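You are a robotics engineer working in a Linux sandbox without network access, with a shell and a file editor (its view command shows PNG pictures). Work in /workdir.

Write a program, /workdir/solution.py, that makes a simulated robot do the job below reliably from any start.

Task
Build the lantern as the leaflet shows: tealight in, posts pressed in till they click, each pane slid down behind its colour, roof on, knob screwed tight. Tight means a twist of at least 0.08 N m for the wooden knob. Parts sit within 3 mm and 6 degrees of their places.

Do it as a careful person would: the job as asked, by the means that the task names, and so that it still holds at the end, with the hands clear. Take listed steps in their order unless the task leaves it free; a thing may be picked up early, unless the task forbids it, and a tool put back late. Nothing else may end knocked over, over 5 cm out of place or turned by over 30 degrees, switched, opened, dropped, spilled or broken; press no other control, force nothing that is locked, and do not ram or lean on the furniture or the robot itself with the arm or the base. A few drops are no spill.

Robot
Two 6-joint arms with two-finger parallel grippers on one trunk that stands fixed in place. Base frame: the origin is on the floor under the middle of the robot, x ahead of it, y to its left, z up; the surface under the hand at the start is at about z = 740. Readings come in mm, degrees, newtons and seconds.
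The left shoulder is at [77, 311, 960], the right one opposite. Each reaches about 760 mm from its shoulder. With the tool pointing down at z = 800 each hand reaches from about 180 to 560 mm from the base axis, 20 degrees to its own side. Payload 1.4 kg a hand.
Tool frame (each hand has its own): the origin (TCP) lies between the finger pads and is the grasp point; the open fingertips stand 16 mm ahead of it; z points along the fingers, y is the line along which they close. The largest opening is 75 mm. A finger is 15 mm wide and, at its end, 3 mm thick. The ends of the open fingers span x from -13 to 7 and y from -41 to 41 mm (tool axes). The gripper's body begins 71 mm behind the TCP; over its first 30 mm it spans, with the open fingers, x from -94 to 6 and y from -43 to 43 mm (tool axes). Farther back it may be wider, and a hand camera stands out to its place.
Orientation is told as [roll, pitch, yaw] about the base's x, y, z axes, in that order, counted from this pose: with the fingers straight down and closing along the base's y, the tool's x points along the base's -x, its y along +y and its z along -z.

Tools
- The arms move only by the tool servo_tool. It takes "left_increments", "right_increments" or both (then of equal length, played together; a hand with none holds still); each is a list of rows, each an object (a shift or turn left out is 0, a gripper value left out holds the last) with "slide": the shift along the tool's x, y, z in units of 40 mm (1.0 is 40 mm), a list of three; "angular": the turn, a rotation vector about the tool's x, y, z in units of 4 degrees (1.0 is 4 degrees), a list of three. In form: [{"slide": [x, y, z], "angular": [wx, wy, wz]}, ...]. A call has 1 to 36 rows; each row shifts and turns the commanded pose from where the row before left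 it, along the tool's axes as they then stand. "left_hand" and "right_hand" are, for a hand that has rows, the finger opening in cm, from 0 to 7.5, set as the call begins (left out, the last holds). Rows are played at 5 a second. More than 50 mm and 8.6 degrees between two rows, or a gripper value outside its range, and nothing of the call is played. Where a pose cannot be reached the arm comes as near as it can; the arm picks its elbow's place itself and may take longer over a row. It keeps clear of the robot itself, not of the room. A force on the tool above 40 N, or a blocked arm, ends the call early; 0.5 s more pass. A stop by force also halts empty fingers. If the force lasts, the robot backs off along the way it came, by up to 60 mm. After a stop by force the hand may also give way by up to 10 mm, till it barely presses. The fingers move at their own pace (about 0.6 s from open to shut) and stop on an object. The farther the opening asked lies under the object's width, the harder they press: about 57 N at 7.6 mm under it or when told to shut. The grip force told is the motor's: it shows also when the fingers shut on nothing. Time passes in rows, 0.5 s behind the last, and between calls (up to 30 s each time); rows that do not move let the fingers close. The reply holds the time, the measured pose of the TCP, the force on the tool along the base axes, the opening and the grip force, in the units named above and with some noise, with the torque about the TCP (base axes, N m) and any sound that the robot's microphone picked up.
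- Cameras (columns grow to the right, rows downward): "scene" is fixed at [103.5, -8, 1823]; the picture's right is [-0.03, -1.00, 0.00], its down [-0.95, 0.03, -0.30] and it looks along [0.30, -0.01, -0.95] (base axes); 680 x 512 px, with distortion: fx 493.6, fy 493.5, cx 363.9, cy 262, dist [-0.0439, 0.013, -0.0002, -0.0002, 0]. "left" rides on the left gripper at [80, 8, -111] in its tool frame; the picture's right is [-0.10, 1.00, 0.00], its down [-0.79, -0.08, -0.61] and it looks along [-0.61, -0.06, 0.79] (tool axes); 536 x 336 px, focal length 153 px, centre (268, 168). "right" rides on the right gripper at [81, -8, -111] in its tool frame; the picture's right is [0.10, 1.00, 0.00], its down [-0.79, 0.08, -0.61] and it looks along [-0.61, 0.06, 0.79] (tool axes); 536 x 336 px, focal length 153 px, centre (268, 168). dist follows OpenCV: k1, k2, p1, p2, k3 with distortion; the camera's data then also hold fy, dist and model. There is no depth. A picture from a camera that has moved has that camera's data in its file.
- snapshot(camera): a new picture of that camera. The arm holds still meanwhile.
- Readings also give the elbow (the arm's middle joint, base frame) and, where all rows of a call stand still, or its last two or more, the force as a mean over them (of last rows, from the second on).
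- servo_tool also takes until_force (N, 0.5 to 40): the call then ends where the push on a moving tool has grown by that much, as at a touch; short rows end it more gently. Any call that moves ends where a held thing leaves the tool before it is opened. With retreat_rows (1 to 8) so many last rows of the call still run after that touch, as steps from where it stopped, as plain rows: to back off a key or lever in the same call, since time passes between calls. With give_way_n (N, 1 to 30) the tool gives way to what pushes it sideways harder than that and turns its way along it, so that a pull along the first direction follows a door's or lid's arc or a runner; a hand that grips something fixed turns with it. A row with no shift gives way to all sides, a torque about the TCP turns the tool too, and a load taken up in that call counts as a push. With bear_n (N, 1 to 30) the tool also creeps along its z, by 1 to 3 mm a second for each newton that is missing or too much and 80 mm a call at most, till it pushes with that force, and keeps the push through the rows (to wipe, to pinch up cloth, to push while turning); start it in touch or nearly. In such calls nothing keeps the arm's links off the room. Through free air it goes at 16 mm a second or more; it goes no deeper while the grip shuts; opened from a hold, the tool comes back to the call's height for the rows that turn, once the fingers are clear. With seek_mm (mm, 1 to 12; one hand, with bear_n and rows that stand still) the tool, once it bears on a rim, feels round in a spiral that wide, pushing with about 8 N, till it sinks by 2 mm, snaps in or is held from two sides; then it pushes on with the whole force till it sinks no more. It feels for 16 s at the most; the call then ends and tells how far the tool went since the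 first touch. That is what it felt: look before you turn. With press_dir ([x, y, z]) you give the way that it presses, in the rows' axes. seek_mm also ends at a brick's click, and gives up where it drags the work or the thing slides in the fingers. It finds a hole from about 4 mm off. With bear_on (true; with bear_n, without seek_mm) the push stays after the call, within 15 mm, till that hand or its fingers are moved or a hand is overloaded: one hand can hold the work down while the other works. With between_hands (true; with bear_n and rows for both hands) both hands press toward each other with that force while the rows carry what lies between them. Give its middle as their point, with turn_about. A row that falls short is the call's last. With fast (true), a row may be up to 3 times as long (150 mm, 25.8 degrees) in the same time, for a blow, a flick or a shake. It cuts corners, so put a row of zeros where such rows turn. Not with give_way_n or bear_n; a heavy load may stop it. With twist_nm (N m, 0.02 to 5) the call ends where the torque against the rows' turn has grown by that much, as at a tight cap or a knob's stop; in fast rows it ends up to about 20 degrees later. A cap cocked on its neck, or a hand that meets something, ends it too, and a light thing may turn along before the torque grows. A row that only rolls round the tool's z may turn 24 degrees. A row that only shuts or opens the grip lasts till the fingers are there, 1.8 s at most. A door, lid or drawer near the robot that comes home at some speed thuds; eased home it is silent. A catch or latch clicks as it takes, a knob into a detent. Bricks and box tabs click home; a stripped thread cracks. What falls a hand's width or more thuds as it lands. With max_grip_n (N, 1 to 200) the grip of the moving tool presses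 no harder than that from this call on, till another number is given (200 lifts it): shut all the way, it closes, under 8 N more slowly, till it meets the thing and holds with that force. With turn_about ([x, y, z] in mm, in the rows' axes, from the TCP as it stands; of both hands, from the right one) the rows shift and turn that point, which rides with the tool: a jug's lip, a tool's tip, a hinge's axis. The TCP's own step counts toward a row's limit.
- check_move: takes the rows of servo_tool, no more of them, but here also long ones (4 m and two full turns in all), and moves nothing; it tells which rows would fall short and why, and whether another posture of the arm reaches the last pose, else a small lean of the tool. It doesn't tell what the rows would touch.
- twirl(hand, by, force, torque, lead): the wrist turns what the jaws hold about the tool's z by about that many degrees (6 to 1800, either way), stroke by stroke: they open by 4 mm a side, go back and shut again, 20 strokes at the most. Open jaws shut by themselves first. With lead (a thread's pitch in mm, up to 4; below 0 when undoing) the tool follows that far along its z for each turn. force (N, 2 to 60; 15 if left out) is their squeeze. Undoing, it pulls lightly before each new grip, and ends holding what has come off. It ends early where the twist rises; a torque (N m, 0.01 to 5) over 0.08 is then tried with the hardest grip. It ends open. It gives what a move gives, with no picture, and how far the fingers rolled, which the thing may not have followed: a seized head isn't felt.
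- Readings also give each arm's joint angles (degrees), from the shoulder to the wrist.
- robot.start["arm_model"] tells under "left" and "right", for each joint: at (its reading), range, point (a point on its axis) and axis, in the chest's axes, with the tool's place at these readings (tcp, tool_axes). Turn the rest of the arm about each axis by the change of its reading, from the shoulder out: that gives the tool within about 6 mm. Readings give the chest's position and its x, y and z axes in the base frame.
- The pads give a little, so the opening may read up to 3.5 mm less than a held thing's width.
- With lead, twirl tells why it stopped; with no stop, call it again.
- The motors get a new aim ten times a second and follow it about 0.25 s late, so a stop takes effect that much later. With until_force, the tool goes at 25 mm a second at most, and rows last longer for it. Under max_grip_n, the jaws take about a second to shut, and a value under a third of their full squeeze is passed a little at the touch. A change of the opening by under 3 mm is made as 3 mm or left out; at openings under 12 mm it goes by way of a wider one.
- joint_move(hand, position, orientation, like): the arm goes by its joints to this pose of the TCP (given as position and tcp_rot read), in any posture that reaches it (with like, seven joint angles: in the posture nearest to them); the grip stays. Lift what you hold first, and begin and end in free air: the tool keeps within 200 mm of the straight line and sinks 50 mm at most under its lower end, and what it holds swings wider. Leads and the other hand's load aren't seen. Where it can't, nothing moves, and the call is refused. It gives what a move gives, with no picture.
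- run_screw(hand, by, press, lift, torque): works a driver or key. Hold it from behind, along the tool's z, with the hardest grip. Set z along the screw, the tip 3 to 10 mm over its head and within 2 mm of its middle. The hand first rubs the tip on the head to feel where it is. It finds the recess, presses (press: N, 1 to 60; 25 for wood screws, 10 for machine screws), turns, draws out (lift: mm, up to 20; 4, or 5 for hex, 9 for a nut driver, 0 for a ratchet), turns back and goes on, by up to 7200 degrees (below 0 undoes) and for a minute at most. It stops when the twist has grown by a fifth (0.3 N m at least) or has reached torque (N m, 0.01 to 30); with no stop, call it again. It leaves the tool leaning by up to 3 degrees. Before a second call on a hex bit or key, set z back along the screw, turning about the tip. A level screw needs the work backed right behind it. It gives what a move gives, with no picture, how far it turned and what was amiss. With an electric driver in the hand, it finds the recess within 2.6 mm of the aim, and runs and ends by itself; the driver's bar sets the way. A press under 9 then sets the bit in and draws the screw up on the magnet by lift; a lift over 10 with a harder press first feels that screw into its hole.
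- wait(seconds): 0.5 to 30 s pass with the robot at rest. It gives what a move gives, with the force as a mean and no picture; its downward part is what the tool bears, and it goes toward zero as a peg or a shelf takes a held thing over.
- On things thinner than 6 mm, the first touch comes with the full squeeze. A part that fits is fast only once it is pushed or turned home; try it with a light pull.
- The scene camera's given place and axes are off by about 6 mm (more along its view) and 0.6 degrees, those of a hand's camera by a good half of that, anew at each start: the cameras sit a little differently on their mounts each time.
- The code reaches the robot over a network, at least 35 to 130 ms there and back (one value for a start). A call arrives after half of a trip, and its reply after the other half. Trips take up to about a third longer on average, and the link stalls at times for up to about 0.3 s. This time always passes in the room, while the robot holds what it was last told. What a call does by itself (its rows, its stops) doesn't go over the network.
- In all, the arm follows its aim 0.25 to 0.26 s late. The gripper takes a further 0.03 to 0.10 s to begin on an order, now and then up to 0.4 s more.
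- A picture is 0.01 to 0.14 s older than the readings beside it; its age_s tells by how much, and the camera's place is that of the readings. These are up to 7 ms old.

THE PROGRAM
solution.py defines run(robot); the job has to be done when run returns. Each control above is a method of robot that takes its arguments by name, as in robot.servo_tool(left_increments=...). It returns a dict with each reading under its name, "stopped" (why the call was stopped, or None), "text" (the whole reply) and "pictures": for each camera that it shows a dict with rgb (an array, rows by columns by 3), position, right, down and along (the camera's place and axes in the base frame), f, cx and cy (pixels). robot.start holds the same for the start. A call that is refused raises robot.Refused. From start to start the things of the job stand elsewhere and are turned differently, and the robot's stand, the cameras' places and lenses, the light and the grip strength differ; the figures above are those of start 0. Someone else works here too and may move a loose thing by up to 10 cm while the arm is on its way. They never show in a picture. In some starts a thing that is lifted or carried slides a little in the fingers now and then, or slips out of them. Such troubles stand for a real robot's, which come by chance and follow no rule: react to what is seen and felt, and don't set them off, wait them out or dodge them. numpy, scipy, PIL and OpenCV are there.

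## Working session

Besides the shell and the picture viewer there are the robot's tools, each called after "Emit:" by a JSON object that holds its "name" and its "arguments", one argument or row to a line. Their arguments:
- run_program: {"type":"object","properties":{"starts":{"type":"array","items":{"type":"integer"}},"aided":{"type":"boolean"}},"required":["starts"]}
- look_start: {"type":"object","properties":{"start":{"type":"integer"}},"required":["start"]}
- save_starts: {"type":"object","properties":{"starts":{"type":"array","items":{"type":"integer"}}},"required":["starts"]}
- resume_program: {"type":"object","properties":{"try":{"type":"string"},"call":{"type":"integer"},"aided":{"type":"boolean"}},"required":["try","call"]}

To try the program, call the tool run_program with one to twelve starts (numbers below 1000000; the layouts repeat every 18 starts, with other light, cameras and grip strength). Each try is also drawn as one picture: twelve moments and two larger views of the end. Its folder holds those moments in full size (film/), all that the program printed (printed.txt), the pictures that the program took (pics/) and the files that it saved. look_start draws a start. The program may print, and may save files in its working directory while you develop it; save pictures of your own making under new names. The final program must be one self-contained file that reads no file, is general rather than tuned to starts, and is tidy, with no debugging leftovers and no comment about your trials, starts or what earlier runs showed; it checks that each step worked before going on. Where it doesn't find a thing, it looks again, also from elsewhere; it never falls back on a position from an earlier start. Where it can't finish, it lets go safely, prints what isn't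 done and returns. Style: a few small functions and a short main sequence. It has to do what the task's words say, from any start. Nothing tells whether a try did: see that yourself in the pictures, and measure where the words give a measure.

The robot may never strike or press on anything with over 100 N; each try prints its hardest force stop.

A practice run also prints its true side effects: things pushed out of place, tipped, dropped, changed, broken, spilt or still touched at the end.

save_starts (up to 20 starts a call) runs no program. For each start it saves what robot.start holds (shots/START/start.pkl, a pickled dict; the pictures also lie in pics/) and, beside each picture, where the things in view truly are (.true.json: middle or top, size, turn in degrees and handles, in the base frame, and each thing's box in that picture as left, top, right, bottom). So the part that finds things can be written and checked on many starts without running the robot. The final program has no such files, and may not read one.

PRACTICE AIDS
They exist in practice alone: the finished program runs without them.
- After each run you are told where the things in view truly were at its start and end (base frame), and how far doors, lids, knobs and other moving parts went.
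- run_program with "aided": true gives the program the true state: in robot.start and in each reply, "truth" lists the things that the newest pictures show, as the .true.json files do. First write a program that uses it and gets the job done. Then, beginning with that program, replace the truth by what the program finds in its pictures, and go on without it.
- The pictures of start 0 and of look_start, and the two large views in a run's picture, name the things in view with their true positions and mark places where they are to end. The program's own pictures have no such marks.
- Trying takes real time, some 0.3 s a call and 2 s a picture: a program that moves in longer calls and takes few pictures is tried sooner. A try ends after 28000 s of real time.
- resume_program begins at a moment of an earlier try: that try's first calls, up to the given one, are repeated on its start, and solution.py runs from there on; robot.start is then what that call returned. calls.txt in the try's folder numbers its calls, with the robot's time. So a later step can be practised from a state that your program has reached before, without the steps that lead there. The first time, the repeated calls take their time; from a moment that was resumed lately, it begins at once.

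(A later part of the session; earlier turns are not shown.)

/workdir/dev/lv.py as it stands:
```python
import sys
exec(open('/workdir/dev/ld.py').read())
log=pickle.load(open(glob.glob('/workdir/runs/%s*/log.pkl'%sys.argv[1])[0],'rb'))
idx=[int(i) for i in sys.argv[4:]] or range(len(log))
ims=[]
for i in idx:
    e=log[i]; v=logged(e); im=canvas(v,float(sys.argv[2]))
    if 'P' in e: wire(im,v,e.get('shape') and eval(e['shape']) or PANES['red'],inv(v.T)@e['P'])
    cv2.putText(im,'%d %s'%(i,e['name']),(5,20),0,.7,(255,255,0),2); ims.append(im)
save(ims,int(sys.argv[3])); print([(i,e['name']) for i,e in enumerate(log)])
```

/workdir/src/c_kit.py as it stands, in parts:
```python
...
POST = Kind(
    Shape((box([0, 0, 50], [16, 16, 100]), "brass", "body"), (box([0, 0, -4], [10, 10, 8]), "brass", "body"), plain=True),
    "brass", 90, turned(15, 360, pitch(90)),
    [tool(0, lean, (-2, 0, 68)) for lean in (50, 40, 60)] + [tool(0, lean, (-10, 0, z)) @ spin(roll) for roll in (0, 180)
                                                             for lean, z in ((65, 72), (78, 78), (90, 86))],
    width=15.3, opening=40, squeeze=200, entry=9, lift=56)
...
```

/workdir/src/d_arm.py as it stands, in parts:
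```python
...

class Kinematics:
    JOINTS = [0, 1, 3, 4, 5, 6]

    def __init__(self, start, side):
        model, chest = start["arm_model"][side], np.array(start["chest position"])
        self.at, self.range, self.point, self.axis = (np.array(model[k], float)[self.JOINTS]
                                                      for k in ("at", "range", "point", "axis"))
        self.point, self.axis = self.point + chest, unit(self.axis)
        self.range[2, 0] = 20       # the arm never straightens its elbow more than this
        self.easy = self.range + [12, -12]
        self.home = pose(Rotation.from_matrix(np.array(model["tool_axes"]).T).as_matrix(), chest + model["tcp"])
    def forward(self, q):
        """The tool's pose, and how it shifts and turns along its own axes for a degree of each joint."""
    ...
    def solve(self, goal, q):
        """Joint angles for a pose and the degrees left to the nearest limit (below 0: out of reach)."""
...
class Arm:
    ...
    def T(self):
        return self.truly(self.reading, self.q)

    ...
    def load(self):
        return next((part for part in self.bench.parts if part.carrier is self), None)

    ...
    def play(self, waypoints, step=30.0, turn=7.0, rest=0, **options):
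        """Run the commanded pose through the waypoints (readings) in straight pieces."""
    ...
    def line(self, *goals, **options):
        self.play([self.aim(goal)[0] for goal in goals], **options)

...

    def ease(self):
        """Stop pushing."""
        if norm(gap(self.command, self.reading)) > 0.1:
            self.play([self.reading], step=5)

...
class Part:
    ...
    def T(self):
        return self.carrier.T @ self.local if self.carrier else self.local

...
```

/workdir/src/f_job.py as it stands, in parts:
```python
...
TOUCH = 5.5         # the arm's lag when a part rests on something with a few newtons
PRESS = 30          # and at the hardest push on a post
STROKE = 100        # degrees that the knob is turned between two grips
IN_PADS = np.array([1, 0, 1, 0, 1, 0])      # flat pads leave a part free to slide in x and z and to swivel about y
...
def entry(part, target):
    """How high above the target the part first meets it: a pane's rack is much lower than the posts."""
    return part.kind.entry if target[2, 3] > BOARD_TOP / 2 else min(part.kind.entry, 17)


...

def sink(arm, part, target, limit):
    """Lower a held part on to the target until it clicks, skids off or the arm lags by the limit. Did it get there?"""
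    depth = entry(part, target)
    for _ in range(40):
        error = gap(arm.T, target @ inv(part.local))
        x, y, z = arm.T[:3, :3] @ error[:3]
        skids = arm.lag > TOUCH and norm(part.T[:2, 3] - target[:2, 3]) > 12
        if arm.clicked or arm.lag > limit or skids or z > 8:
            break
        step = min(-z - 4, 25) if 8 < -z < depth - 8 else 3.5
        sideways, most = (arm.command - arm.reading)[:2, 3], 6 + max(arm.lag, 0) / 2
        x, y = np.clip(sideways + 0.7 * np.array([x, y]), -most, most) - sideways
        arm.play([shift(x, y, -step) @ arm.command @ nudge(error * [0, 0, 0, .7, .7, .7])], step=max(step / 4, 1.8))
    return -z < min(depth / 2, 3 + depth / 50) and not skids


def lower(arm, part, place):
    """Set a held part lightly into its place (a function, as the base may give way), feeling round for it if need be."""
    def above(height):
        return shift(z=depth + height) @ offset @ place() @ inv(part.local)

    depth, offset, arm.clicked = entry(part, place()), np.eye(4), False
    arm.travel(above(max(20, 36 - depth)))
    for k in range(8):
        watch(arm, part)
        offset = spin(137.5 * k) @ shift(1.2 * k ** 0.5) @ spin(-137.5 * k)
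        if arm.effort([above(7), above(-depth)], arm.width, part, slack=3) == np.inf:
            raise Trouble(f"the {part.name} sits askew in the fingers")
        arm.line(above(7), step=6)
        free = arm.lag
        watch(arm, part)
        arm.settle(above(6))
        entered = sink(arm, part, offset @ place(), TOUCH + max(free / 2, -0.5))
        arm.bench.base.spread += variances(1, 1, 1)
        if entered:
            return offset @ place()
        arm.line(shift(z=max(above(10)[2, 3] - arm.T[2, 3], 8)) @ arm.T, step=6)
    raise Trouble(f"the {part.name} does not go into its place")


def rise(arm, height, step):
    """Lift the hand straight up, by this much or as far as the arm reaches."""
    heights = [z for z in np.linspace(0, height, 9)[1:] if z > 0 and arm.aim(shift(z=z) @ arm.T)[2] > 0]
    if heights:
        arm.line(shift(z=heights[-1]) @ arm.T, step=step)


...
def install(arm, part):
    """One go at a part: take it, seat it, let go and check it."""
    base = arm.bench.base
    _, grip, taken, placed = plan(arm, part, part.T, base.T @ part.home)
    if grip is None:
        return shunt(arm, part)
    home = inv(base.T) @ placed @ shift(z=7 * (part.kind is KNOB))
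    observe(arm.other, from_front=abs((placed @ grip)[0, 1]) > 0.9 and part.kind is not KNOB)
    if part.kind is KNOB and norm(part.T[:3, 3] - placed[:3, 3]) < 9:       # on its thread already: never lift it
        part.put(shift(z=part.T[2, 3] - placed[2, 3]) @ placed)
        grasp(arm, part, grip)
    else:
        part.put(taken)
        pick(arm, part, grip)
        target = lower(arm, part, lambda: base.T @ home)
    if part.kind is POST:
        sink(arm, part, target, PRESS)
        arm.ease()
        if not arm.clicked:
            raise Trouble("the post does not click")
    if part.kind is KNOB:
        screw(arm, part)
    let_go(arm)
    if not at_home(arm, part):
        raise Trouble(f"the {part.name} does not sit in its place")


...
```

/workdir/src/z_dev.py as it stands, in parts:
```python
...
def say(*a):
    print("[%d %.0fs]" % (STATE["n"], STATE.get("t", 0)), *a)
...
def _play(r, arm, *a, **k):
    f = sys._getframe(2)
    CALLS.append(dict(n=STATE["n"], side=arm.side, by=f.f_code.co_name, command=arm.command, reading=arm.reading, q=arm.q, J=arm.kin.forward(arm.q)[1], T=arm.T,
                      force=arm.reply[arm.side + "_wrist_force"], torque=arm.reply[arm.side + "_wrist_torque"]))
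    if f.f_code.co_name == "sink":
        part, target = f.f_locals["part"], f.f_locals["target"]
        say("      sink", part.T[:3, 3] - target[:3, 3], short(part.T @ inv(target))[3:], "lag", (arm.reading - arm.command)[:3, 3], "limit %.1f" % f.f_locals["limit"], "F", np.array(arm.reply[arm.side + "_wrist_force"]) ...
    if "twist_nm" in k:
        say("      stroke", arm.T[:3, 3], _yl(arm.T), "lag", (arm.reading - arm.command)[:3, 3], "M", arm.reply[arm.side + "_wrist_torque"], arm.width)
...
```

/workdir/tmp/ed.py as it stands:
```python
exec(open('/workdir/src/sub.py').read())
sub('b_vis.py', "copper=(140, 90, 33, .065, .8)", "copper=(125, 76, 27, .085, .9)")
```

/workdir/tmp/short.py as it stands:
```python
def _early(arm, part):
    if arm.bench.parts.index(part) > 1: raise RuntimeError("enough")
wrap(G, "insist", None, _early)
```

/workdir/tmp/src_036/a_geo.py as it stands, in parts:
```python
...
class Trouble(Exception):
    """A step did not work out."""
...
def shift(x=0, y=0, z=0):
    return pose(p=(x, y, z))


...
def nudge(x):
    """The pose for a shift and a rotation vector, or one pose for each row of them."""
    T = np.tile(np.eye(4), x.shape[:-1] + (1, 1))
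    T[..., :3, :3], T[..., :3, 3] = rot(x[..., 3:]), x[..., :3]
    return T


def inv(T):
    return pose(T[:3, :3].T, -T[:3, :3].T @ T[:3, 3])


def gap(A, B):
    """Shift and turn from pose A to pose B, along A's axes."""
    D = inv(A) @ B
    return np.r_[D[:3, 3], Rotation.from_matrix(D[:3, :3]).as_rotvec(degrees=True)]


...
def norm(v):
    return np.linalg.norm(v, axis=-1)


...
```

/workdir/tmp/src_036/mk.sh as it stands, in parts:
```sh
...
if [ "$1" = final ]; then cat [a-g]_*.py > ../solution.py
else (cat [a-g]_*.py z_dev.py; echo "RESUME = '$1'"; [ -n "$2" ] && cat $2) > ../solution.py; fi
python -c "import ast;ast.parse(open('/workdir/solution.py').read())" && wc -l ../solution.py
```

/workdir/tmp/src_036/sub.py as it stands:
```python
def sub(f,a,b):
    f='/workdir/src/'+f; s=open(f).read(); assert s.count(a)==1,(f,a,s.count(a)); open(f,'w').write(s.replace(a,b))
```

```bash
cd /workdir; cat > tmp/stiff2.py <<'E'
import sys; d=sys.argv[1]; lo,hi=map(int,sys.argv[2:4]); sys.argv=['x']
exec(open('/workdir/src/lv.py').read())
np.set_printoptions(precision=2)
C=pickle.load(open(glob.glob('/workdir/runs/%s*'%d)[0]+'/calls.pkl','rb'))
for c in C:
    if lo<=c['n']<=hi:
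        R=c['reading'][:3,:3]; w=np.r_[R.T@c['force']/1000*180/np.pi,R.T@c['torque']]
        print(c['n'],'dq',np.linalg.solve(c['J'],gap(c['command'],c['reading'])),'tau',c['J'].T@w,'F',np.array(c['force']),'M',np.array(c['torque']))
        last=c
print(last['q'],'\n',(last['reading'][:3,:3]@last['J'][:3])*180/np.pi)
E
python tmp/stiff2.py 039 116 129;  python tmp/stiff2.py 036_start44 86 93
```

```text
116 dq [ 0.02 -0.44  0.46  0.16 -0.53  0.1 ] tau [-0.91  0.32  1.56  1.13  0.41 -0.17] F [-4.3  4.9  0.7] M [-0.06 -0.01  0.  ]
117 dq [ 0.01 -0.49  0.72 -0.35 -0.61 -0.02] tau [-0.25 -0.37 -0.27 -0.08  0.09 -0.05] F [0.5 0.2 0.7] M [ 0.04  0.04 -0.01]
118 dq [ 0.08  0.01 -0.28  0.65 -0.52  0.31] tau [-0.34  0.73  1.69  1.15  0.22 -0.17] F [-4.4  3.8  0. ] M [-0.01  0.01 -0.01]
119 dq [ 0.01 -0.02 -0.5   0.35 -0.16  0.02] tau [ 0.19 -2.59 -2.2  -0.94 -0.03  0.08] F [ 2.2 -1.9  4.2] M [ 0.    0.2  -0.01]
120 dq [ 0.08 -0.22  0.01 -1.11  0.68 -0.12] tau [ 0.19 -2.66 -1.24 -0.18  0.19 -0.11] F [-1.7  0.9  5.4] M [ 0.05  0.16 -0.05]
121 dq [ 0.11 -0.33 -0.14 -1.63  1.11 -0.33] tau [-0.02 -2.46 -2.1  -0.89  0.08 -0.04] F [ 2.4 -1.5  4. ] M [ 0.09  0.13 -0.06]
122 dq [ 0.11 -0.36 -0.42 -1.95  1.47 -0.38] tau [-0.4  -2.69 -1.46 -0.42  0.39 -0.06] F [-0.5  1.2  5. ] M [ 0.01 -0.02 -0.01]
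123 dq [ 0.11 -0.65 -0.12 -2.89  1.71 -0.53] tau [-0.53 -2.26 -0.25  0.38  0.56 -0.19] F [-4.1  4.   5.2] M [ 0.   -0.07 -0.03]
124 dq [ 0.04 -1.05  0.32 -3.84  1.94 -0.67] tau [-0.08 -3.98 -2.56 -0.89  0.41 -0.09] F [0.3 0.  7.1] M [ 0.11 -0.01 -0.02]
125 dq [ 0.1  -1.04 -0.1  -3.63  2.4  -0.62] tau [-0.59 -4.64 -1.56  0.09  0.86 -0.25] F [-4.7  4.4  9.8] M [0.1  0.02 0.03]
126 dq [ 0.18 -1.5   0.4  -4.37  2.78 -0.89] tau [ 0.6  -6.63 -4.08 -1.29  0.37 -0.07] F [-0.8 -0.6 12.1] M [ 0.1   0.19 -0.04]
127 dq [ 0.22 -1.69  0.29 -4.44  3.11 -1.16] tau [-0.33 -7.04 -2.72 -0.17  1.06 -0.25] F [-6.4  5.  14.4] M [0.09 0.02 0.06]
128 dq [ 0.23 -1.9   0.18 -4.3   3.42 -1.28] tau [ 0.02 -8.2  -3.41 -0.42  1.04 -0.17] F [-7.1  4.7 16.4] M [0.01 0.   0.07]
129 dq [ 0.35 -2.35  0.68 -4.93  3.93 -1.52] tau [  1.29 -10.78  -5.54  -1.3    0.71  -0.21] F [-6.   1.7 20.7] M [ 0.1   0.22 -0.1 ]
[ 40.9  52.6  74.4  10.3 120.2  29. ] 
 [[-335.51 -100.31 -221.7  -146.6    67.51    0.05]
 [-487.53   86.45  191.57  126.73  145.75  -43.95]
 [   0.33 -568.33 -358.77 -126.9    47.82    0.32]]
86 dq [-0.03 -0.15 -0.36  1.11  0.59 -0.14] tau [ 0.26 -0.71 -0.14  0.2  -0.16  0.14] F [-1.4  0.3  1.7] M [0.07 0.05 0.08]
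87 dq [-0.06 -0.11 -0.19  0.87  0.44 -0.2 ] tau [ 0.46  0.82  1.77  1.38 -0.13  0.25] F [-5.8  3.2  0. ] M [ 0.13 -0.04  0.04]
88 dq [-0.08 -0.63  0.36  0.46  0.16  0.15] tau [-1.45 -3.83 -3.06 -1.22  0.22 -0.13] F [ 4.8 -0.5  6.4] M [0.34 0.14 0.02]
89 dq [-0.26 -1.1   0.92  0.13 -0.46  0.3 ] tau [-1.62 -4.91 -2.83 -0.54 -0.05  0.03] F [1.3 2.5 9.4] M [ 0.38  0.17 -0.01]
90 dq [-0.27 -1.34  0.79  0.37 -0.73  0.76] tau [-1.   -3.33  0.08  1.57 -0.43  0.33] F [-7.5  7.9  8.7] M [ 0.31  0.13 -0.11]
91 dq [-0.38 -1.14 -0.1   1.21 -1.23  1.01] tau [-3.13 -7.49 -4.08 -0.54  0.02  0.16] F [ 1.8  5.3 14.7] M [0.59 0.38 0.01]
92 dq [-0.45 -1.28 -0.25  1.29 -1.79  1.33] tau [-1.14 -6.84 -2.23  0.94 -0.73  0.5 ] F [-6.1  6.9 15.2] M [0.54 0.37 0.01]
93 dq [-0.51 -1.6   0.19  0.97 -2.35  1.31] tau [-3.43 -9.39 -4.87 -0.72 -0.13  0.03] F [-0.3  7.2 18. ] M [ 0.44 -0.01  0.14]
[ 28.2  57.5  61.1  30.3  48.3 -54.1] 
 [[-347.74 -111.12 -236.06 -179.15  108.16  -43.85]
 [-470.42   60.08  126.93   96.2   109.87    1.61]
 [  -0.38 -558.85 -336.15  -92.35  -71.87   -3.66]]
```

```bash
cd /workdir; cat > tmp/stiff.py <<'E'
import sys; runs=sys.argv[1:]; sys.argv=['x']
exec(open('/workdir/src/lv.py').read())
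np.set_printoptions(precision=2)
st=pickle.load(open('/workdir/shots/0/start.pkl','rb')); kin=Kinematics(st,'left'); kin.range[2,0]=2
ALL=[]
for d in sorted(sum([glob.glob('/workdir/runs/%s*'%r) for r in runs],[])):
    C=pickle.load(open(d+'/calls.pkl','rb')); D,Tq=[],[]
    for c in C:
        if c['side']!='left' or c['by'] not in('sink','settle','line'): continue
        R=c['reading'][:3,:3]; w=np.r_[R.T@c['force']/1000*180/np.pi,R.T@c['torque']]
        T,J=kin.forward(c['q']); q,m=kin.solve(T@inv(c['reading'])@c['command'],c['q'])
        if m>0: D.append(c['q']-q); Tq.append(J.T@w)
    if len(D)<20: continue
    D,Tq=np.array(D),np.array(Tq); ALL.append(np.c_[D,Tq]); k=[]
    for j in range(6): k.append(np.linalg.lstsq(np.c_[D[:,j],np.ones(len(D))],Tq[:,j],rcond=None)[0][0])
    print(d[-11:],'K',np.array(k),'range',np.ptp(D,axis=0).round(1))
A=np.vstack(ALL)
for j in range(6):
    e=np.quantile(A[:,j],[0,.01,.03,.1,.3,.5,.7,.9,.97,.99,1]); i=np.digitize(A[:,j],e[1:-1])
    print(j,' '.join('%.2f:%.2f'%(A[i==b,j].mean(),A[i==b,6+j].mean()) for b in range(10)))
E
python tmp/stiff.py 039 036_start4 038_start63 038_start57
```

```text
036_start42 K [ 0.23  1.78  0.97 -0.22  0.09  0.18] range [0.6 2.1 3.  3.9 3.8 2.9]
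036_start43 K [-1.02  1.08  1.02 -0.52  0.12  0.25] range [0.9 2.4 3.7 4.  4.3 3.7]
036_start44 K [ 1.63  3.09  1.21 -0.37  0.17  0.26] range [1.2 2.  3.  5.7 5.5 3. ]
036_start45 K [-0.44  1.28  0.75 -0.34  0.12  0.16] range [1.5 2.7 4.5 5.4 4.5 3.2]
036_start46 K [1.85 6.16 2.47 0.17 0.23 0.16] range [0.4 1.5 1.4 3.8 3.4 2. ]
036_start47 K [-0.06  2.78  0.86 -0.19  0.2   0.29] range [0.5 2.  2.9 4.8 4.1 2.8]
036_start48 K [ 2.44  3.92  0.89 -0.28  0.15  0.27] range [0.7 2.1 2.3 4.5 7.1 2.5]
038_start57 K [2.45 4.33 0.75 0.18 0.22 0.09] range [ 0.8  1.9  1.7  6.7 12.3  2.7]
038_start63 K [0.92 5.05 0.63 0.25 0.2  0.17] range [0.5 3.1 2.  4.5 8.7 3.2]
039_start56 K [0.51 4.07 0.87 0.21 0.2  0.15] range [0.5 2.3 3.6 7.1 4.6 1.7]
0 -0.61:-0.90 -0.45:-0.79 -0.27:-0.41 -0.13:-0.07 -0.04:0.00 0.04:0.04 0.15:0.12 0.30:0.00 0.47:-0.13 0.88:-0.43
1 -1.87:-5.16 -1.40:-3.13 -1.07:-3.30 -0.72:-1.52 -0.41:-0.50 -0.21:-0.32 -0.01:0.05 0.21:0.59 0.36:0.47 0.52:0.52
2 -0.91:-0.98 -0.68:-0.55 -0.47:-0.53 -0.18:-0.31 0.07:-0.16 0.31:0.12 0.75:0.61 1.52:1.52 2.04:1.37 2.70:0.81
3 -3.37:-0.21 -2.39:0.45 -1.66:0.81 -0.87:0.78 -0.26:0.25 0.13:0.18 0.56:0.23 1.06:0.16 1.52:0.28 2.18:0.32
4 -6.40:-1.34 -2.53:-0.63 -0.69:-0.05 -0.38:0.06 -0.14:0.05 0.03:0.03 0.35:0.04 1.16:0.19 2.24:0.56 3.03:0.69
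5 -1.64:-0.28 -1.23:-0.23 -0.85:-0.20 -0.41:-0.11 -0.13:-0.06 0.03:-0.03 0.27:-0.00 0.72:0.16 1.13:0.21 1.47:0.36
```

```bash
cd /workdir; cat > tmp/stiff2.py <<'E'
import sys; d=sys.argv[1]; lo,hi=map(int,sys.argv[2:4]); sys.argv=['x']
exec(open('/workdir/src/lv.py').read())
np.set_printoptions(precision=2)
st=pickle.load(open('/workdir/shots/0/start.pkl','rb')); kin=Kinematics(st,'left'); kin.range[2,0]=2
C=pickle.load(open(glob.glob('/workdir/runs/%s*'%d)[0]+'/calls.pkl','rb')); q0=None
for c in C:
    if lo<=c['n']<=hi:
        R=c['reading'][:3,:3]; w=np.r_[R.T@c['force']/1000*180/np.pi,R.T@c['torque']]
        T,J=kin.forward(c['q']); q,m=kin.solve(T@inv(c['reading'])@c['command'],c['q']); q0=c['q'] if q0 is None else q0
        print(c['n'],'q',c['q']-q0,'dq',c['q']-q,'tau',c['J'].T@w)
E
python tmp/stiff2.py 039 117 130;  python tmp/stiff2.py 038_start63 109 121; python tmp/stiff2.py 036_start44 87 94
```

```text
117 q [0. 0. 0. 0. 0. 0.] dq [ 0.01 -0.47  0.69 -0.33 -0.6  -0.02] tau [-0.25 -0.37 -0.27 -0.08  0.09 -0.05]
118 q [ 0.   0.9 -0.9  0.7  0.   0.3] dq [ 0.08  0.01 -0.26  0.63 -0.52  0.31] tau [-0.34  0.73  1.69  1.15  0.22 -0.17]
119 q [-0.1  0.9 -0.3 -0.8  0.4 -0.2] dq [ 0.01 -0.03 -0.49  0.34 -0.16  0.02] tau [ 0.19 -2.59 -2.2  -0.94 -0.03  0.08]
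120 q [ 0.   0.9  0.5 -2.5  1.  -0.2] dq [ 0.08 -0.18 -0.05 -1.08  0.68 -0.12] tau [ 0.19 -2.66 -1.24 -0.18  0.19 -0.11]
121 q [ 0.   1.   0.1 -1.9  0.7 -0.2] dq [ 0.1  -0.27 -0.21 -1.6   1.1  -0.31] tau [-0.02 -2.46 -2.1  -0.89  0.08 -0.04]
122 q [ 0.   1.1  0.  -1.8  0.6  0. ] dq [ 0.09 -0.26 -0.56 -1.9   1.46 -0.35] tau [-0.4  -2.69 -1.46 -0.42  0.39 -0.06]
123 q [ 0.   1.   0.5 -2.4  0.4 -0.1] dq [ 0.08 -0.49 -0.35 -2.79  1.71 -0.48] tau [-0.53 -2.26 -0.25  0.38  0.56 -0.19]
124 q [-0.1  1.   0.6 -2.6  0.4 -0.1] dq [ 0.   -0.79 -0.05 -3.68  1.94 -0.61] tau [-0.08 -3.98 -2.56 -0.89  0.41 -0.09]
125 q [-0.2  1.6 -0.6 -1.3  0.4 -0.1] dq [ 0.05 -0.73 -0.56 -3.43  2.39 -0.54] tau [-0.59 -4.64 -1.56  0.09  0.86 -0.25]
126 q [-0.2  1.6 -0.4 -1.8  0.4 -0.4] dq [ 0.11 -1.11 -0.19 -4.1   2.76 -0.79] tau [ 0.6  -6.63 -4.08 -1.29  0.37 -0.07]
127 q [-0.3  1.9 -1.  -1.4  0.4 -0.5] dq [ 0.12 -1.22 -0.41 -4.12  3.09 -1.05] tau [-0.33 -7.04 -2.72 -0.17  1.06 -0.25]
128 q [-0.4  2.2 -1.4 -1.   0.2 -0.5] dq [ 0.11 -1.38 -0.63 -3.93  3.39 -1.16] tau [ 0.02 -8.2  -3.41 -0.42  1.04 -0.17]
129 q [-0.3  2.2 -0.9 -1.8  0.4 -0.6] dq [ 0.19 -1.74 -0.28 -4.47  3.88 -1.37] tau [  1.29 -10.78  -5.54  -1.3    0.71  -0.21]
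130 q [-0.3  1.8 -1.  -1.8  1.  -0.7] dq [ 0.08 -0.41 -0.06  0.04  0.59 -0.11] tau [ 0.33 -2.63 -1.2  -0.23  0.26 -0.  ]
109 q [0. 0. 0. 0. 0. 0.] dq [ 0.03 -0.65  0.81 -0.03 -0.11  0.26] tau [-0.42 -2.26 -1.8  -0.82  0.04 -0.11]
110 q [ 0.1  0.2 -0.1 -0.2 -0.1  0. ] dq [ 0.07 -0.58  0.09  0.49 -0.33  0.36] tau [-0.34 -1.65 -0.33  0.59 -0.07  0.15]
111 q [ 0.   0.2  0.2 -0.9 -0.6  0. ] dq [ 0.05 -0.53 -0.4   0.46 -0.86  0.47] tau [-0.09 -2.83 -1.53 -0.16 -0.15  0.06]
112 q [-0.1  0.1  1.  -2.3 -1.2  0. ] dq [-0.1  -0.81  0.11 -0.77 -1.97  0.55] tau [-0.74 -4.95 -3.52 -1.32 -0.1  -0.04]
113 q [ 0.1  0.3  0.7 -2.1 -1.1  0.1] dq [-0.07 -0.76 -0.24 -1.21 -2.79  0.58] tau [ 0.05 -6.05 -4.21 -1.53 -0.4  -0.04]
114 q [ 0.3 -0.4  2.1 -3.4 -0.5  0.3] dq [ 0.1  -1.59  1.04 -2.86 -3.07  0.81] tau [-0.58 -6.69 -4.76 -1.8  -0.27 -0.1 ]
115 q [ 0.4  0.8 -0.2 -1.6 -0.1  0.3] dq [ 0.09 -1.61  0.63 -2.68 -3.24  0.69] tau [ 0.36 -5.5  -1.62  1.15 -0.8   0.31]
116 q [ 0.3  1.3 -1.  -1.1 -0.1  0.3] dq [-0.03 -1.67  0.21 -2.5  -3.54  0.63] tau [-0.08 -9.71 -5.94 -1.58 -0.7   0.02]
117 q [ 0.5  1.  -0.3 -1.7 -0.1  0.4] dq [ 0.06 -1.97  0.26 -2.86 -3.75  0.85] tau [ 0.18 -9.69 -5.75 -1.34 -0.76  0.1 ]
118 q [ 0.4  1.  -0.2 -1.9 -0.2  0.5] dq [-0.01 -2.4   0.67 -3.36 -4.13  0.97] tau [  0.25 -11.35  -6.39  -1.18  -0.97   0.11]
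119 q [ 0.4  1.5 -0.9 -1.4 -0.3  0.5] dq [-0.07 -2.24 -0.08 -3.01 -4.57  1.01] tau [ -0.18 -12.37  -6.02  -0.2   -1.01   0.23]
120 q [ 0.6  1.4 -0.2 -1.9 -0.4  0.6] dq [-0.04 -2.72  0.6  -3.48 -5.05  1.2 ] tau [ -0.22 -12.83  -6.84  -0.89  -0.96   0.17]
121 q [ 0.4  1.  -0.5 -2.1 -1.4  0.7] dq [-0.12 -0.3  -0.51 -0.18 -0.99  0.09] tau [-1.13 -4.35 -3.4  -1.62  0.02 -0.17]
87 q [0. 0. 0. 0. 0. 0.] dq [-0.06 -0.12 -0.16  0.83  0.43 -0.19] tau [ 0.46  0.82  1.77  1.38 -0.13  0.25]
88 q [ 0.  -0.4  0.9 -1.1 -0.1  0.5] dq [-0.09 -0.62  0.36  0.46  0.16  0.14] tau [-1.45 -3.83 -3.06 -1.22  0.22 -0.13]
89 q [-0.2 -0.3  1.2 -1.5 -0.5  0.5] dq [-0.26 -1.09  0.88  0.16 -0.46  0.3 ] tau [-1.62 -4.91 -2.83 -0.54 -0.05  0.03]
90 q [-0.1  0.   0.5 -0.9 -0.2  0.6] dq [-0.25 -1.37  0.85  0.33 -0.72  0.77] tau [-1.   -3.33  0.08  1.57 -0.43  0.33]
91 q [-0.1  0.4 -0.1 -0.4 -0.4  0.6] dq [-0.35 -1.2   0.03  1.14 -1.22  1.03] tau [-3.13 -7.49 -4.08 -0.54  0.02  0.16]
92 q [-0.1  0.4  0.4 -1.1 -0.6  0.6] dq [-0.4  -1.37 -0.08  1.2  -1.77  1.36] tau [-1.14 -6.84 -2.23  0.94 -0.73  0.5 ]
93 q [-0.1  0.2  1.1 -1.8 -0.6  0.3] dq [-0.44 -1.69  0.35  0.88 -2.32  1.35] tau [-3.43 -9.39 -4.87 -0.72 -0.13  0.03]
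94 q [-0.2 -0.2  1.2 -1.8 -0.9  0.3] dq [-0.11 -0.39  0.06  0.05 -0.36  0.05] tau [-0.4  -1.34 -0.02  0.39 -0.22  0.03]
```

```bash
cd /workdir/src; python - <<'E'
exec(open('/workdir/src/sub.py').read())
sub('d_arm.py','''

class Kinematics:''','''STIFFNESS = np.array([4.5, 4.5, 10, 0.23, 0.21, 0.18])      # of the joints, in N m a degree


class Kinematics:''')
sub('d_arm.py','''    def ease(self):''','''    def lead(self, force):
        """By how much the command must lead, along the tool's axes, for the soft joints to push with this force."""
        J = self.kin.forward(self.q)[1]
        return J @ (np.degrees(J[:3].T @ self.T[:3, :3].T @ force) / 1000 / STIFFNESS)

    def ease(self):''')
sub('f_job.py','''PRESS = 30          # and at the hardest push on a post
''','')
s=open('f_job.py').read()
a,b=s.index('def sink('),s.index('def lower(')
s=s[:a]+'''def sink(arm, part, target, limit):
    """Lower a held part on to the target until it skids off or the arm lags by the limit. Did it get there?"""
    depth = entry(part, target)
    near = min(depth / 2, 3 + depth / 50)
    for _ in range(40):
        error = gap(arm.T, target @ inv(part.local))
        x, y, z = arm.T[:3, :3] @ error[:3]
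        skids = arm.lag > TOUCH and norm(part.T[:2, 3] - target[:2, 3]) > 12
        if arm.lag > limit or skids or z > (-near if part.kind is POST else 8):
            break
        step = min(-z - 4, 25) if 8 < -z < depth - 8 else 3.5
        sideways, most = (arm.command - arm.reading)[:2, 3], 6 + max(arm.lag, 0) / 2
        x, y = np.clip(sideways + 0.7 * np.array([x, y]), -most, most) - sideways
        arm.play([shift(x, y, -step) @ arm.command @ nudge(error * [0, 0, 0, .7, .7, .7])], step=max(step / 4, 1.8))
    return -z < near and not skids


def press(arm, post, target):
    """Push a post straight down, ever harder, until it clicks."""
    arm.clicked = False
    for more in [1.2] * 3 + [2.4] * 10:
        error = gap(arm.T, target @ inv(post.local))
        x, y, z = arm.T[:3, :3] @ error[:3]
        if arm.clicked or np.hypot(x, y) > 10 or z > 12:
            break
        trim = shift(0.7 * x, 0.7 * y) @ arm.command @ nudge(error * [0, 0, 0, .7, .7, .7])
        arm.play([trim @ nudge(arm.lead([0, 0, -more]))], step=3)
    arm.ease()
    return arm.clicked


'''+s[b:]
open('f_job.py','w').write(s)
sub('f_job.py','''    depth, offset, arm.clicked = entry(part, place()), np.eye(4), False
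''','''    depth, offset = entry(part, place()), np.eye(4)
''')
sub('f_job.py','''        if entered:
            return offset @ place()
        arm.line(shift(z=max(above(10)[2, 3] - arm.T[2, 3], 8)) @ arm.T, step=6)
''','''        if entered and (not snaps or press(arm, part, offset @ place())):
            return
        rise(arm, max(above(10)[2, 3] - arm.T[2, 3], 8), step=6)
''')
sub('f_job.py','''def lower(arm, part, place):
    """Set a held part lightly into its place (a function, as the base may give way), feeling round for it if need be."""''','''def lower(arm, part, place, snaps=False):
    """Set a held part into its place (a function, as the base may give way), feeling round for it if need be."""''')
sub('f_job.py','''        target = lower(arm, part, lambda: base.T @ home)
    if part.kind is POST:
        sink(arm, part, target, PRESS)
        arm.ease()
        if not arm.clicked:
            raise Trouble("the post does not click")
''','''        lower(arm, part, lambda: base.T @ home, snaps=part.kind is POST)
''')
sub('z_dev.py','''    if f.f_code.co_name == "sink":
        part, target = f.f_locals["part"], f.f_locals["target"]
        say("      sink",''','''    if f.f_code.co_name in ("sink", "press"):
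        part, target = f.f_locals.get("part") or f.f_locals["post"], f.f_locals["target"]
        say("     ", f.f_code.co_name,''')
sub('z_dev.py','''f.f_locals["limit"]''','''f.f_locals.get("limit", 0)''')
E
sed -i 's/> 1: raise/> LAST: raise/; 1i LAST = 4' ../tmp/short.py; ./mk.sh /workdir/runs/038_start56/cp_93.pkl ../tmp/short.py
```

```text
1429 ../solution.py
```

Emit:
{"name": "resume_program", "arguments": {
  "try": "038_start56",
  "call": 93,
  "aided": true
}}

```text
start 56: the program ran to its end; ended at 262 s after 157 calls; force stops 0; side effects: none; picture: runs/040_start56/film.png
truly, at the start (base frame, mm): beeswax tealight middle [510.0, -380.0, 756.0], turned -113.0 degrees; red glass pane middle [442.0, -265.0, 798.0], turned -90.0 degrees; blue glass pane middle [542.0, -150.0, 798.0], turned -90.0 degrees; yellow glass pane middle [442.0, -155.0, 798.0], turned -90.0 degrees; green glass pane middle [542.0, -260.0, 798.0], turned -90.0 degrees; lantern roof middle [434.0, 234.0, 777.0], turned -61.0 degrees; grooved lantern post middle [553.0, 325.0, 807.0], turned -90.0 degrees; grooved lantern post middle [553.0, 265.0, 807.0], turned -90.0 degrees; grooved lantern post middle [553.0, 205.0, 807.0], turned -90.0 degrees; grooved lantern post middle [553.0, 145.0, 807.0], turned -90.0 degrees; wooden knob middle [505.0, 380.0, 766.0], turned -90.0 degrees; purple moon cloth middle [418.0, 605.0, 763.0], its own corners [[350.0, 643.0, 740.0], [337.0, 532.0, 741.0], [557.0, 514.0, 740.0], [476.0, 714.0, 740.0]], 38% lying open
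truly, at the end (base frame, mm): beeswax tealight middle [484.0, 10.0, 771.0], turned -170.0 degrees; red glass pane middle [442.0, -265.0, 798.0], turned -90.0 degrees; blue glass pane middle [542.0, -150.0, 798.0], turned -90.0 degrees; yellow glass pane middle [442.0, -155.0, 798.0], turned -90.0 degrees; green glass pane middle [542.0, -260.0, 798.0], turned -90.0 degrees; lantern roof middle [434.0, 234.0, 777.0], turned -61.0 degrees; grooved lantern post middle [441.0, 54.0, 814.0], turned -90.0 degrees; grooved lantern post middle [441.0, -34.0, 814.0], turned -90.0 degrees; grooved lantern post middle [529.0, 54.0, 814.0], turned -90.0 degrees; grooved lantern post middle [529.0, -34.0, 814.0], turned -91.0 degrees; wooden knob middle [505.0, 380.0, 766.0], turned -90.0 degrees; slate lantern base middle [485.0, 10.0, 759.0], turned -90.0 degrees; lantern board middle [485.0, 10.0, 752.0], turned -90.0 degrees; lantern leaflet middle [724.0, 57.0, 873.0], turned -92.0 degrees
262s]     swing l [-69.3 191.6 198.9] yaw -65 lean 56 lag [ 0.7  1.7 -1.2]
Traceback (most recent call last):
  File "solution.py", line 1418, in run
    _run(robot)
    ~~~~^^^^^^^
  File "solution.py", line 1294, in run
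    build(bench)
    ~~~~~^^^^^^^
  File "solution.py", line 1278, in build
    insist(arm, parts.pop(0))
    ~~~~~~^^^^^^^^^^^^^^^^^^^
  File "solution.py", line 1331, in g
    if before: before(*a, **k)
               ~~~~~~^^^^^^^^^
  File "solution.py", line 1428, in _early
    if arm.bench.parts.index(part) > LAST: raise RuntimeError("enough")
                                           ^^^^^^^^^^^^^^^^^^^^^^^^^^^^
RuntimeError: enough

[250 262s] END cpu 11 wall 339
```

```bash
cd /workdir; grep "press\|snap\|again" runs/040_start56/printed.txt | sed 's/  */ /g; s/limit [0-9.]* //' | cut -c1-190 | head -50
```

```text
[118 129s] press [ 0.9 -0.4 1.1] [ 0. -0.2 0.1] lag [ 2.1 -1.8 3.3] F [ 0.6 -0.1 3.7] [ 0.1 -0.9 -0.4] .3 46.1] true [ 44. -44. 46.] tilt 0
[119 130s] press [0.7 0.1 0.3] [ 0.1 -0. -0. ] lag [ 5.1 -2.9 5.7] F [-6.5 6.4 2.2] [ 0.2 -1.7 -0.7] .8 45.3] true [ 44. -44. 46.] tilt 1
[120 131s] press [ 0.3 -0.7 0.1] [ 0. -0.1 -0.1] lag [ 7.5 -4.8 8.8] F [ 0. -0.1 4.7] [ 0.4 -2.6 -1.1] .6 45.1] true [ 44. -44. 46.] tilt 0
[121 132s] press [-0.7 -1.1 -0.7] [ 0.1 0.2 -0.1] lag [12.1 -8.2 14.4] F [-3.3 3.7 5.7] [ 0.6 -3.9 -1.8] . 44.3] true [ 44. -44. 46.] tilt 1
[122 133s] press [-0.3 0.3 -1.7] [-0.2 -0. -0.1] lag [17.2 -9.8 19.6] F [ 2.9 -3.8 10.1] [ 1.1 -5.5 -2.7] .3 43.3] true [ 44. -44. 46.] tilt 0
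[123 134s] press [-1.6 -0.3 -2.5] [ 0.1 0.5 -0.2] lag [ 21.6 -13. 24.8] F [ 1.6 -1.8 13.6] [ 1.4 -6.5 -3.3] .2 42.5] true [ 45. -44. 46.] tilt 1
[124 136s] !! ['heard: snap']
[124 136s] press [-2.4 0.8 -4.7] [ 0.2 0.5 -0.3] lag [ 25.5 -15. 28.4] F [ 1.6 -1.8 15.5] [ 1.7 -7.7 -3.8] .2 40.3] true [ 44. -44. 45.] tilt 0
[157 167s] press [ 0.3 -0.3 1.1] [ 0.1 0.2 -0.1] lag [ 1.1 -0.6 2.1] F [ 1.3 -0.6 2.6] [ 0.1 -0.5 0.1] 7 44.1 46.1] true [46. 43. 46.] tilt 2
[158 168s] press [ 0.1 -0.2 0.8] [-0. -0. -0.1] lag [ 3.7 -1.6 5. ] F [ 2.5 -1. 4.6] [ 0.3 -1.4 -0.2] 4 44.2 45.8] true [45. 44. 46.] tilt 1
[159 168s] press [-0.5 -0.4 -0.2] [ 0. 0.2 -0.1] lag [ 6.1 -3. 7.1] F [-3.1 1.9 6.4] [ 0.4 -2. -0.4] 9 44. 44.8] true [46. 44. 46.] tilt 2
[160 170s] press [-0.2 0.2 -0.7] [0.2 0.2 0.1] lag [11.6 -5. 12.7] F [-0.7 -0.5 8.9] [ 0.4 -3.5 -1.1] 3 44.4 44.3] true [46. 44. 46.] tilt 2
[161 171s] press [ 0.3 0.8 -1.5] [ 0. 0.1 -0. ] lag [17.7 -6.4 17.7] F [-4.2 2.5 8.6] [ 0.7 -5.1 -1.7] 7 45.2 43.5] true [46. 44. 46.] tilt 2
[162 172s] !! ['heard: snap']
[162 172s] press [-1.2 1.3 -3.3] [ 0. 0.3 -0.1] lag [22.5 -7.6 21.6] F [-4.4 1.6 11.2] [ 1. -6.4 -2.3] 4 45.7 41.7] true [45. 44. 45.] tilt 1
[196 204s] press [-0.8 -0.6 1.1] [0.1 0.3 0. ] lag [-0.2 0.1 0.4] F [-3.3 4.3 0.4] [ 0. -0.2 -0. ] .2 46.1] true [-44. -44. 48.] tilt 0
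[197 205s] press [-0.9 -0.6 -0. ] [-0.1 0.2 -0. ] lag [ 1.3 -1.3 2.1] F [ 1.4 -2.5 1.5] [ 0.2 -0.8 -0.5] .1 45. ] true [-44. -44. 47.] tilt 0
[198 206s] press [-0.5 -0.1 -0.7] [-0.3 0.2 -0. ] lag [ 3.4 -1.9 4.1] F [-2. 2.9 1.2] [ 0.5 -1.4 -1.1] .3 44.3] true [-44. -43. 46.] tilt 0
[199 207s] press [-1.2 -0.1 -1.7] [ 0.1 0.5 -0.3] lag [ 7.3 -4.7 8.6] F [-3. 4.2 5. ] [ 0.8 -2.3 -1.6] .7 43.3] true [-44. -44. 46.] tilt 0
[200 208s] press [-1.9 -0.3 -2.6] [ 0.4 0.4 -0.2] lag [10.5 -7.8 13.1] F [-0.4 -0.1 10.6] [ 0.8 -3.5 -2.1] .1 42.4] true [-44. -44. 46.] tilt 0
[201 210s] press [-0.7 0.2 -3.1] [ 0.3 -0.1 -0.2] lag [ 14.6 -10.3 17.8] F [ 1.1 -0.1 11.8] [ 0.9 -5.1 -2.7] .7 41.9] true [-44. -44. 46.] tilt 0
[202 211s] !! ['heard: snap']
[202 211s] press [-0.6 1. -5.6] [ 0.4 0.2 -0.1] lag [ 19.2 -12.1 20.4] F [-2.8 3.4 12.5] [ 1. -6.3 -3.3] .8 39.4] true [-43. -44. 45.] tilt 1
[235 243s] press [ 0.5 -0.3 1.6] [ 0.1 -0.2 0. ] lag [-0.1 -1.1 0.9] F [ 0.5 -1.9 4.6] [ 0.2 -0.3 -0. ] .9 46.5] true [-43. 44. 46.] tilt 1
[236 244s] press [0.8 0.3 1.2] [ 0.1 -0.3 0.2] lag [ 2.7 -1.9 3.3] F [-3.8 2.9 4.6] [ 0.1 -1.3 -0.5] .5 46.2] true [-43. 44. 46.] tilt 1
[237 245s] press [0.6 0.4 1.2] [-0. -0.1 -0. ] lag [ 5.5 -2.6 5.8] F [ 0.6 -1.3 4.7] [ 0.3 -2. -0.8] .7 46.2] true [-43. 44. 46.] tilt 1
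[238 246s] press [-0.9 -0.5 0.6] [ 0.3 0.3 -0.1] lag [ 9.8 -5.7 10.3] F [-2.3 2.5 5.7] [ 0.4 -3.1 -1.3] .6 45.6] true [-43. 44. 46.] tilt 1
[239 247s] press [-0.1 0.1 -0.4] [-0.1 -0.3 -0.2] lag [14.5 -7.5 14.3] F [-2.6 1. 10.4] [ 0.8 -4.9 -2. ] .5 44.6] true [-43. 44. 46.] tilt 1
[240 248s] press [-1.3 -0.6 -1. ] [ 0.3 0.3 -0.3] lag [ 19. -10.8 18.5] F [-2.7 1.8 12.8] [ 1. -6. -2.4] .5 44. ] true [-42. 44. 46.] tilt 2
[241 250s] press [-2.4 0.1 -1.8] [ 0.1 0.3 -0.3] lag [ 22.5 -12.9 22.4] F [-0.3 2. 12.8] [ 1.3 -7.2 -3. ] .2 43.2] true [-43. 44. 46.] tilt 1
[242 251s] !! ['heard: snap']
[242 251s] press [-2.8 1.8 -3.8] [ 0.2 0.4 -0. ] lag [ 26. -13.7 25. ] F [-6. 1.5 17.2] [ 1.4 -8.4 -3.7] .9 41.2] true [-43. 44. 45.] tilt 1
```

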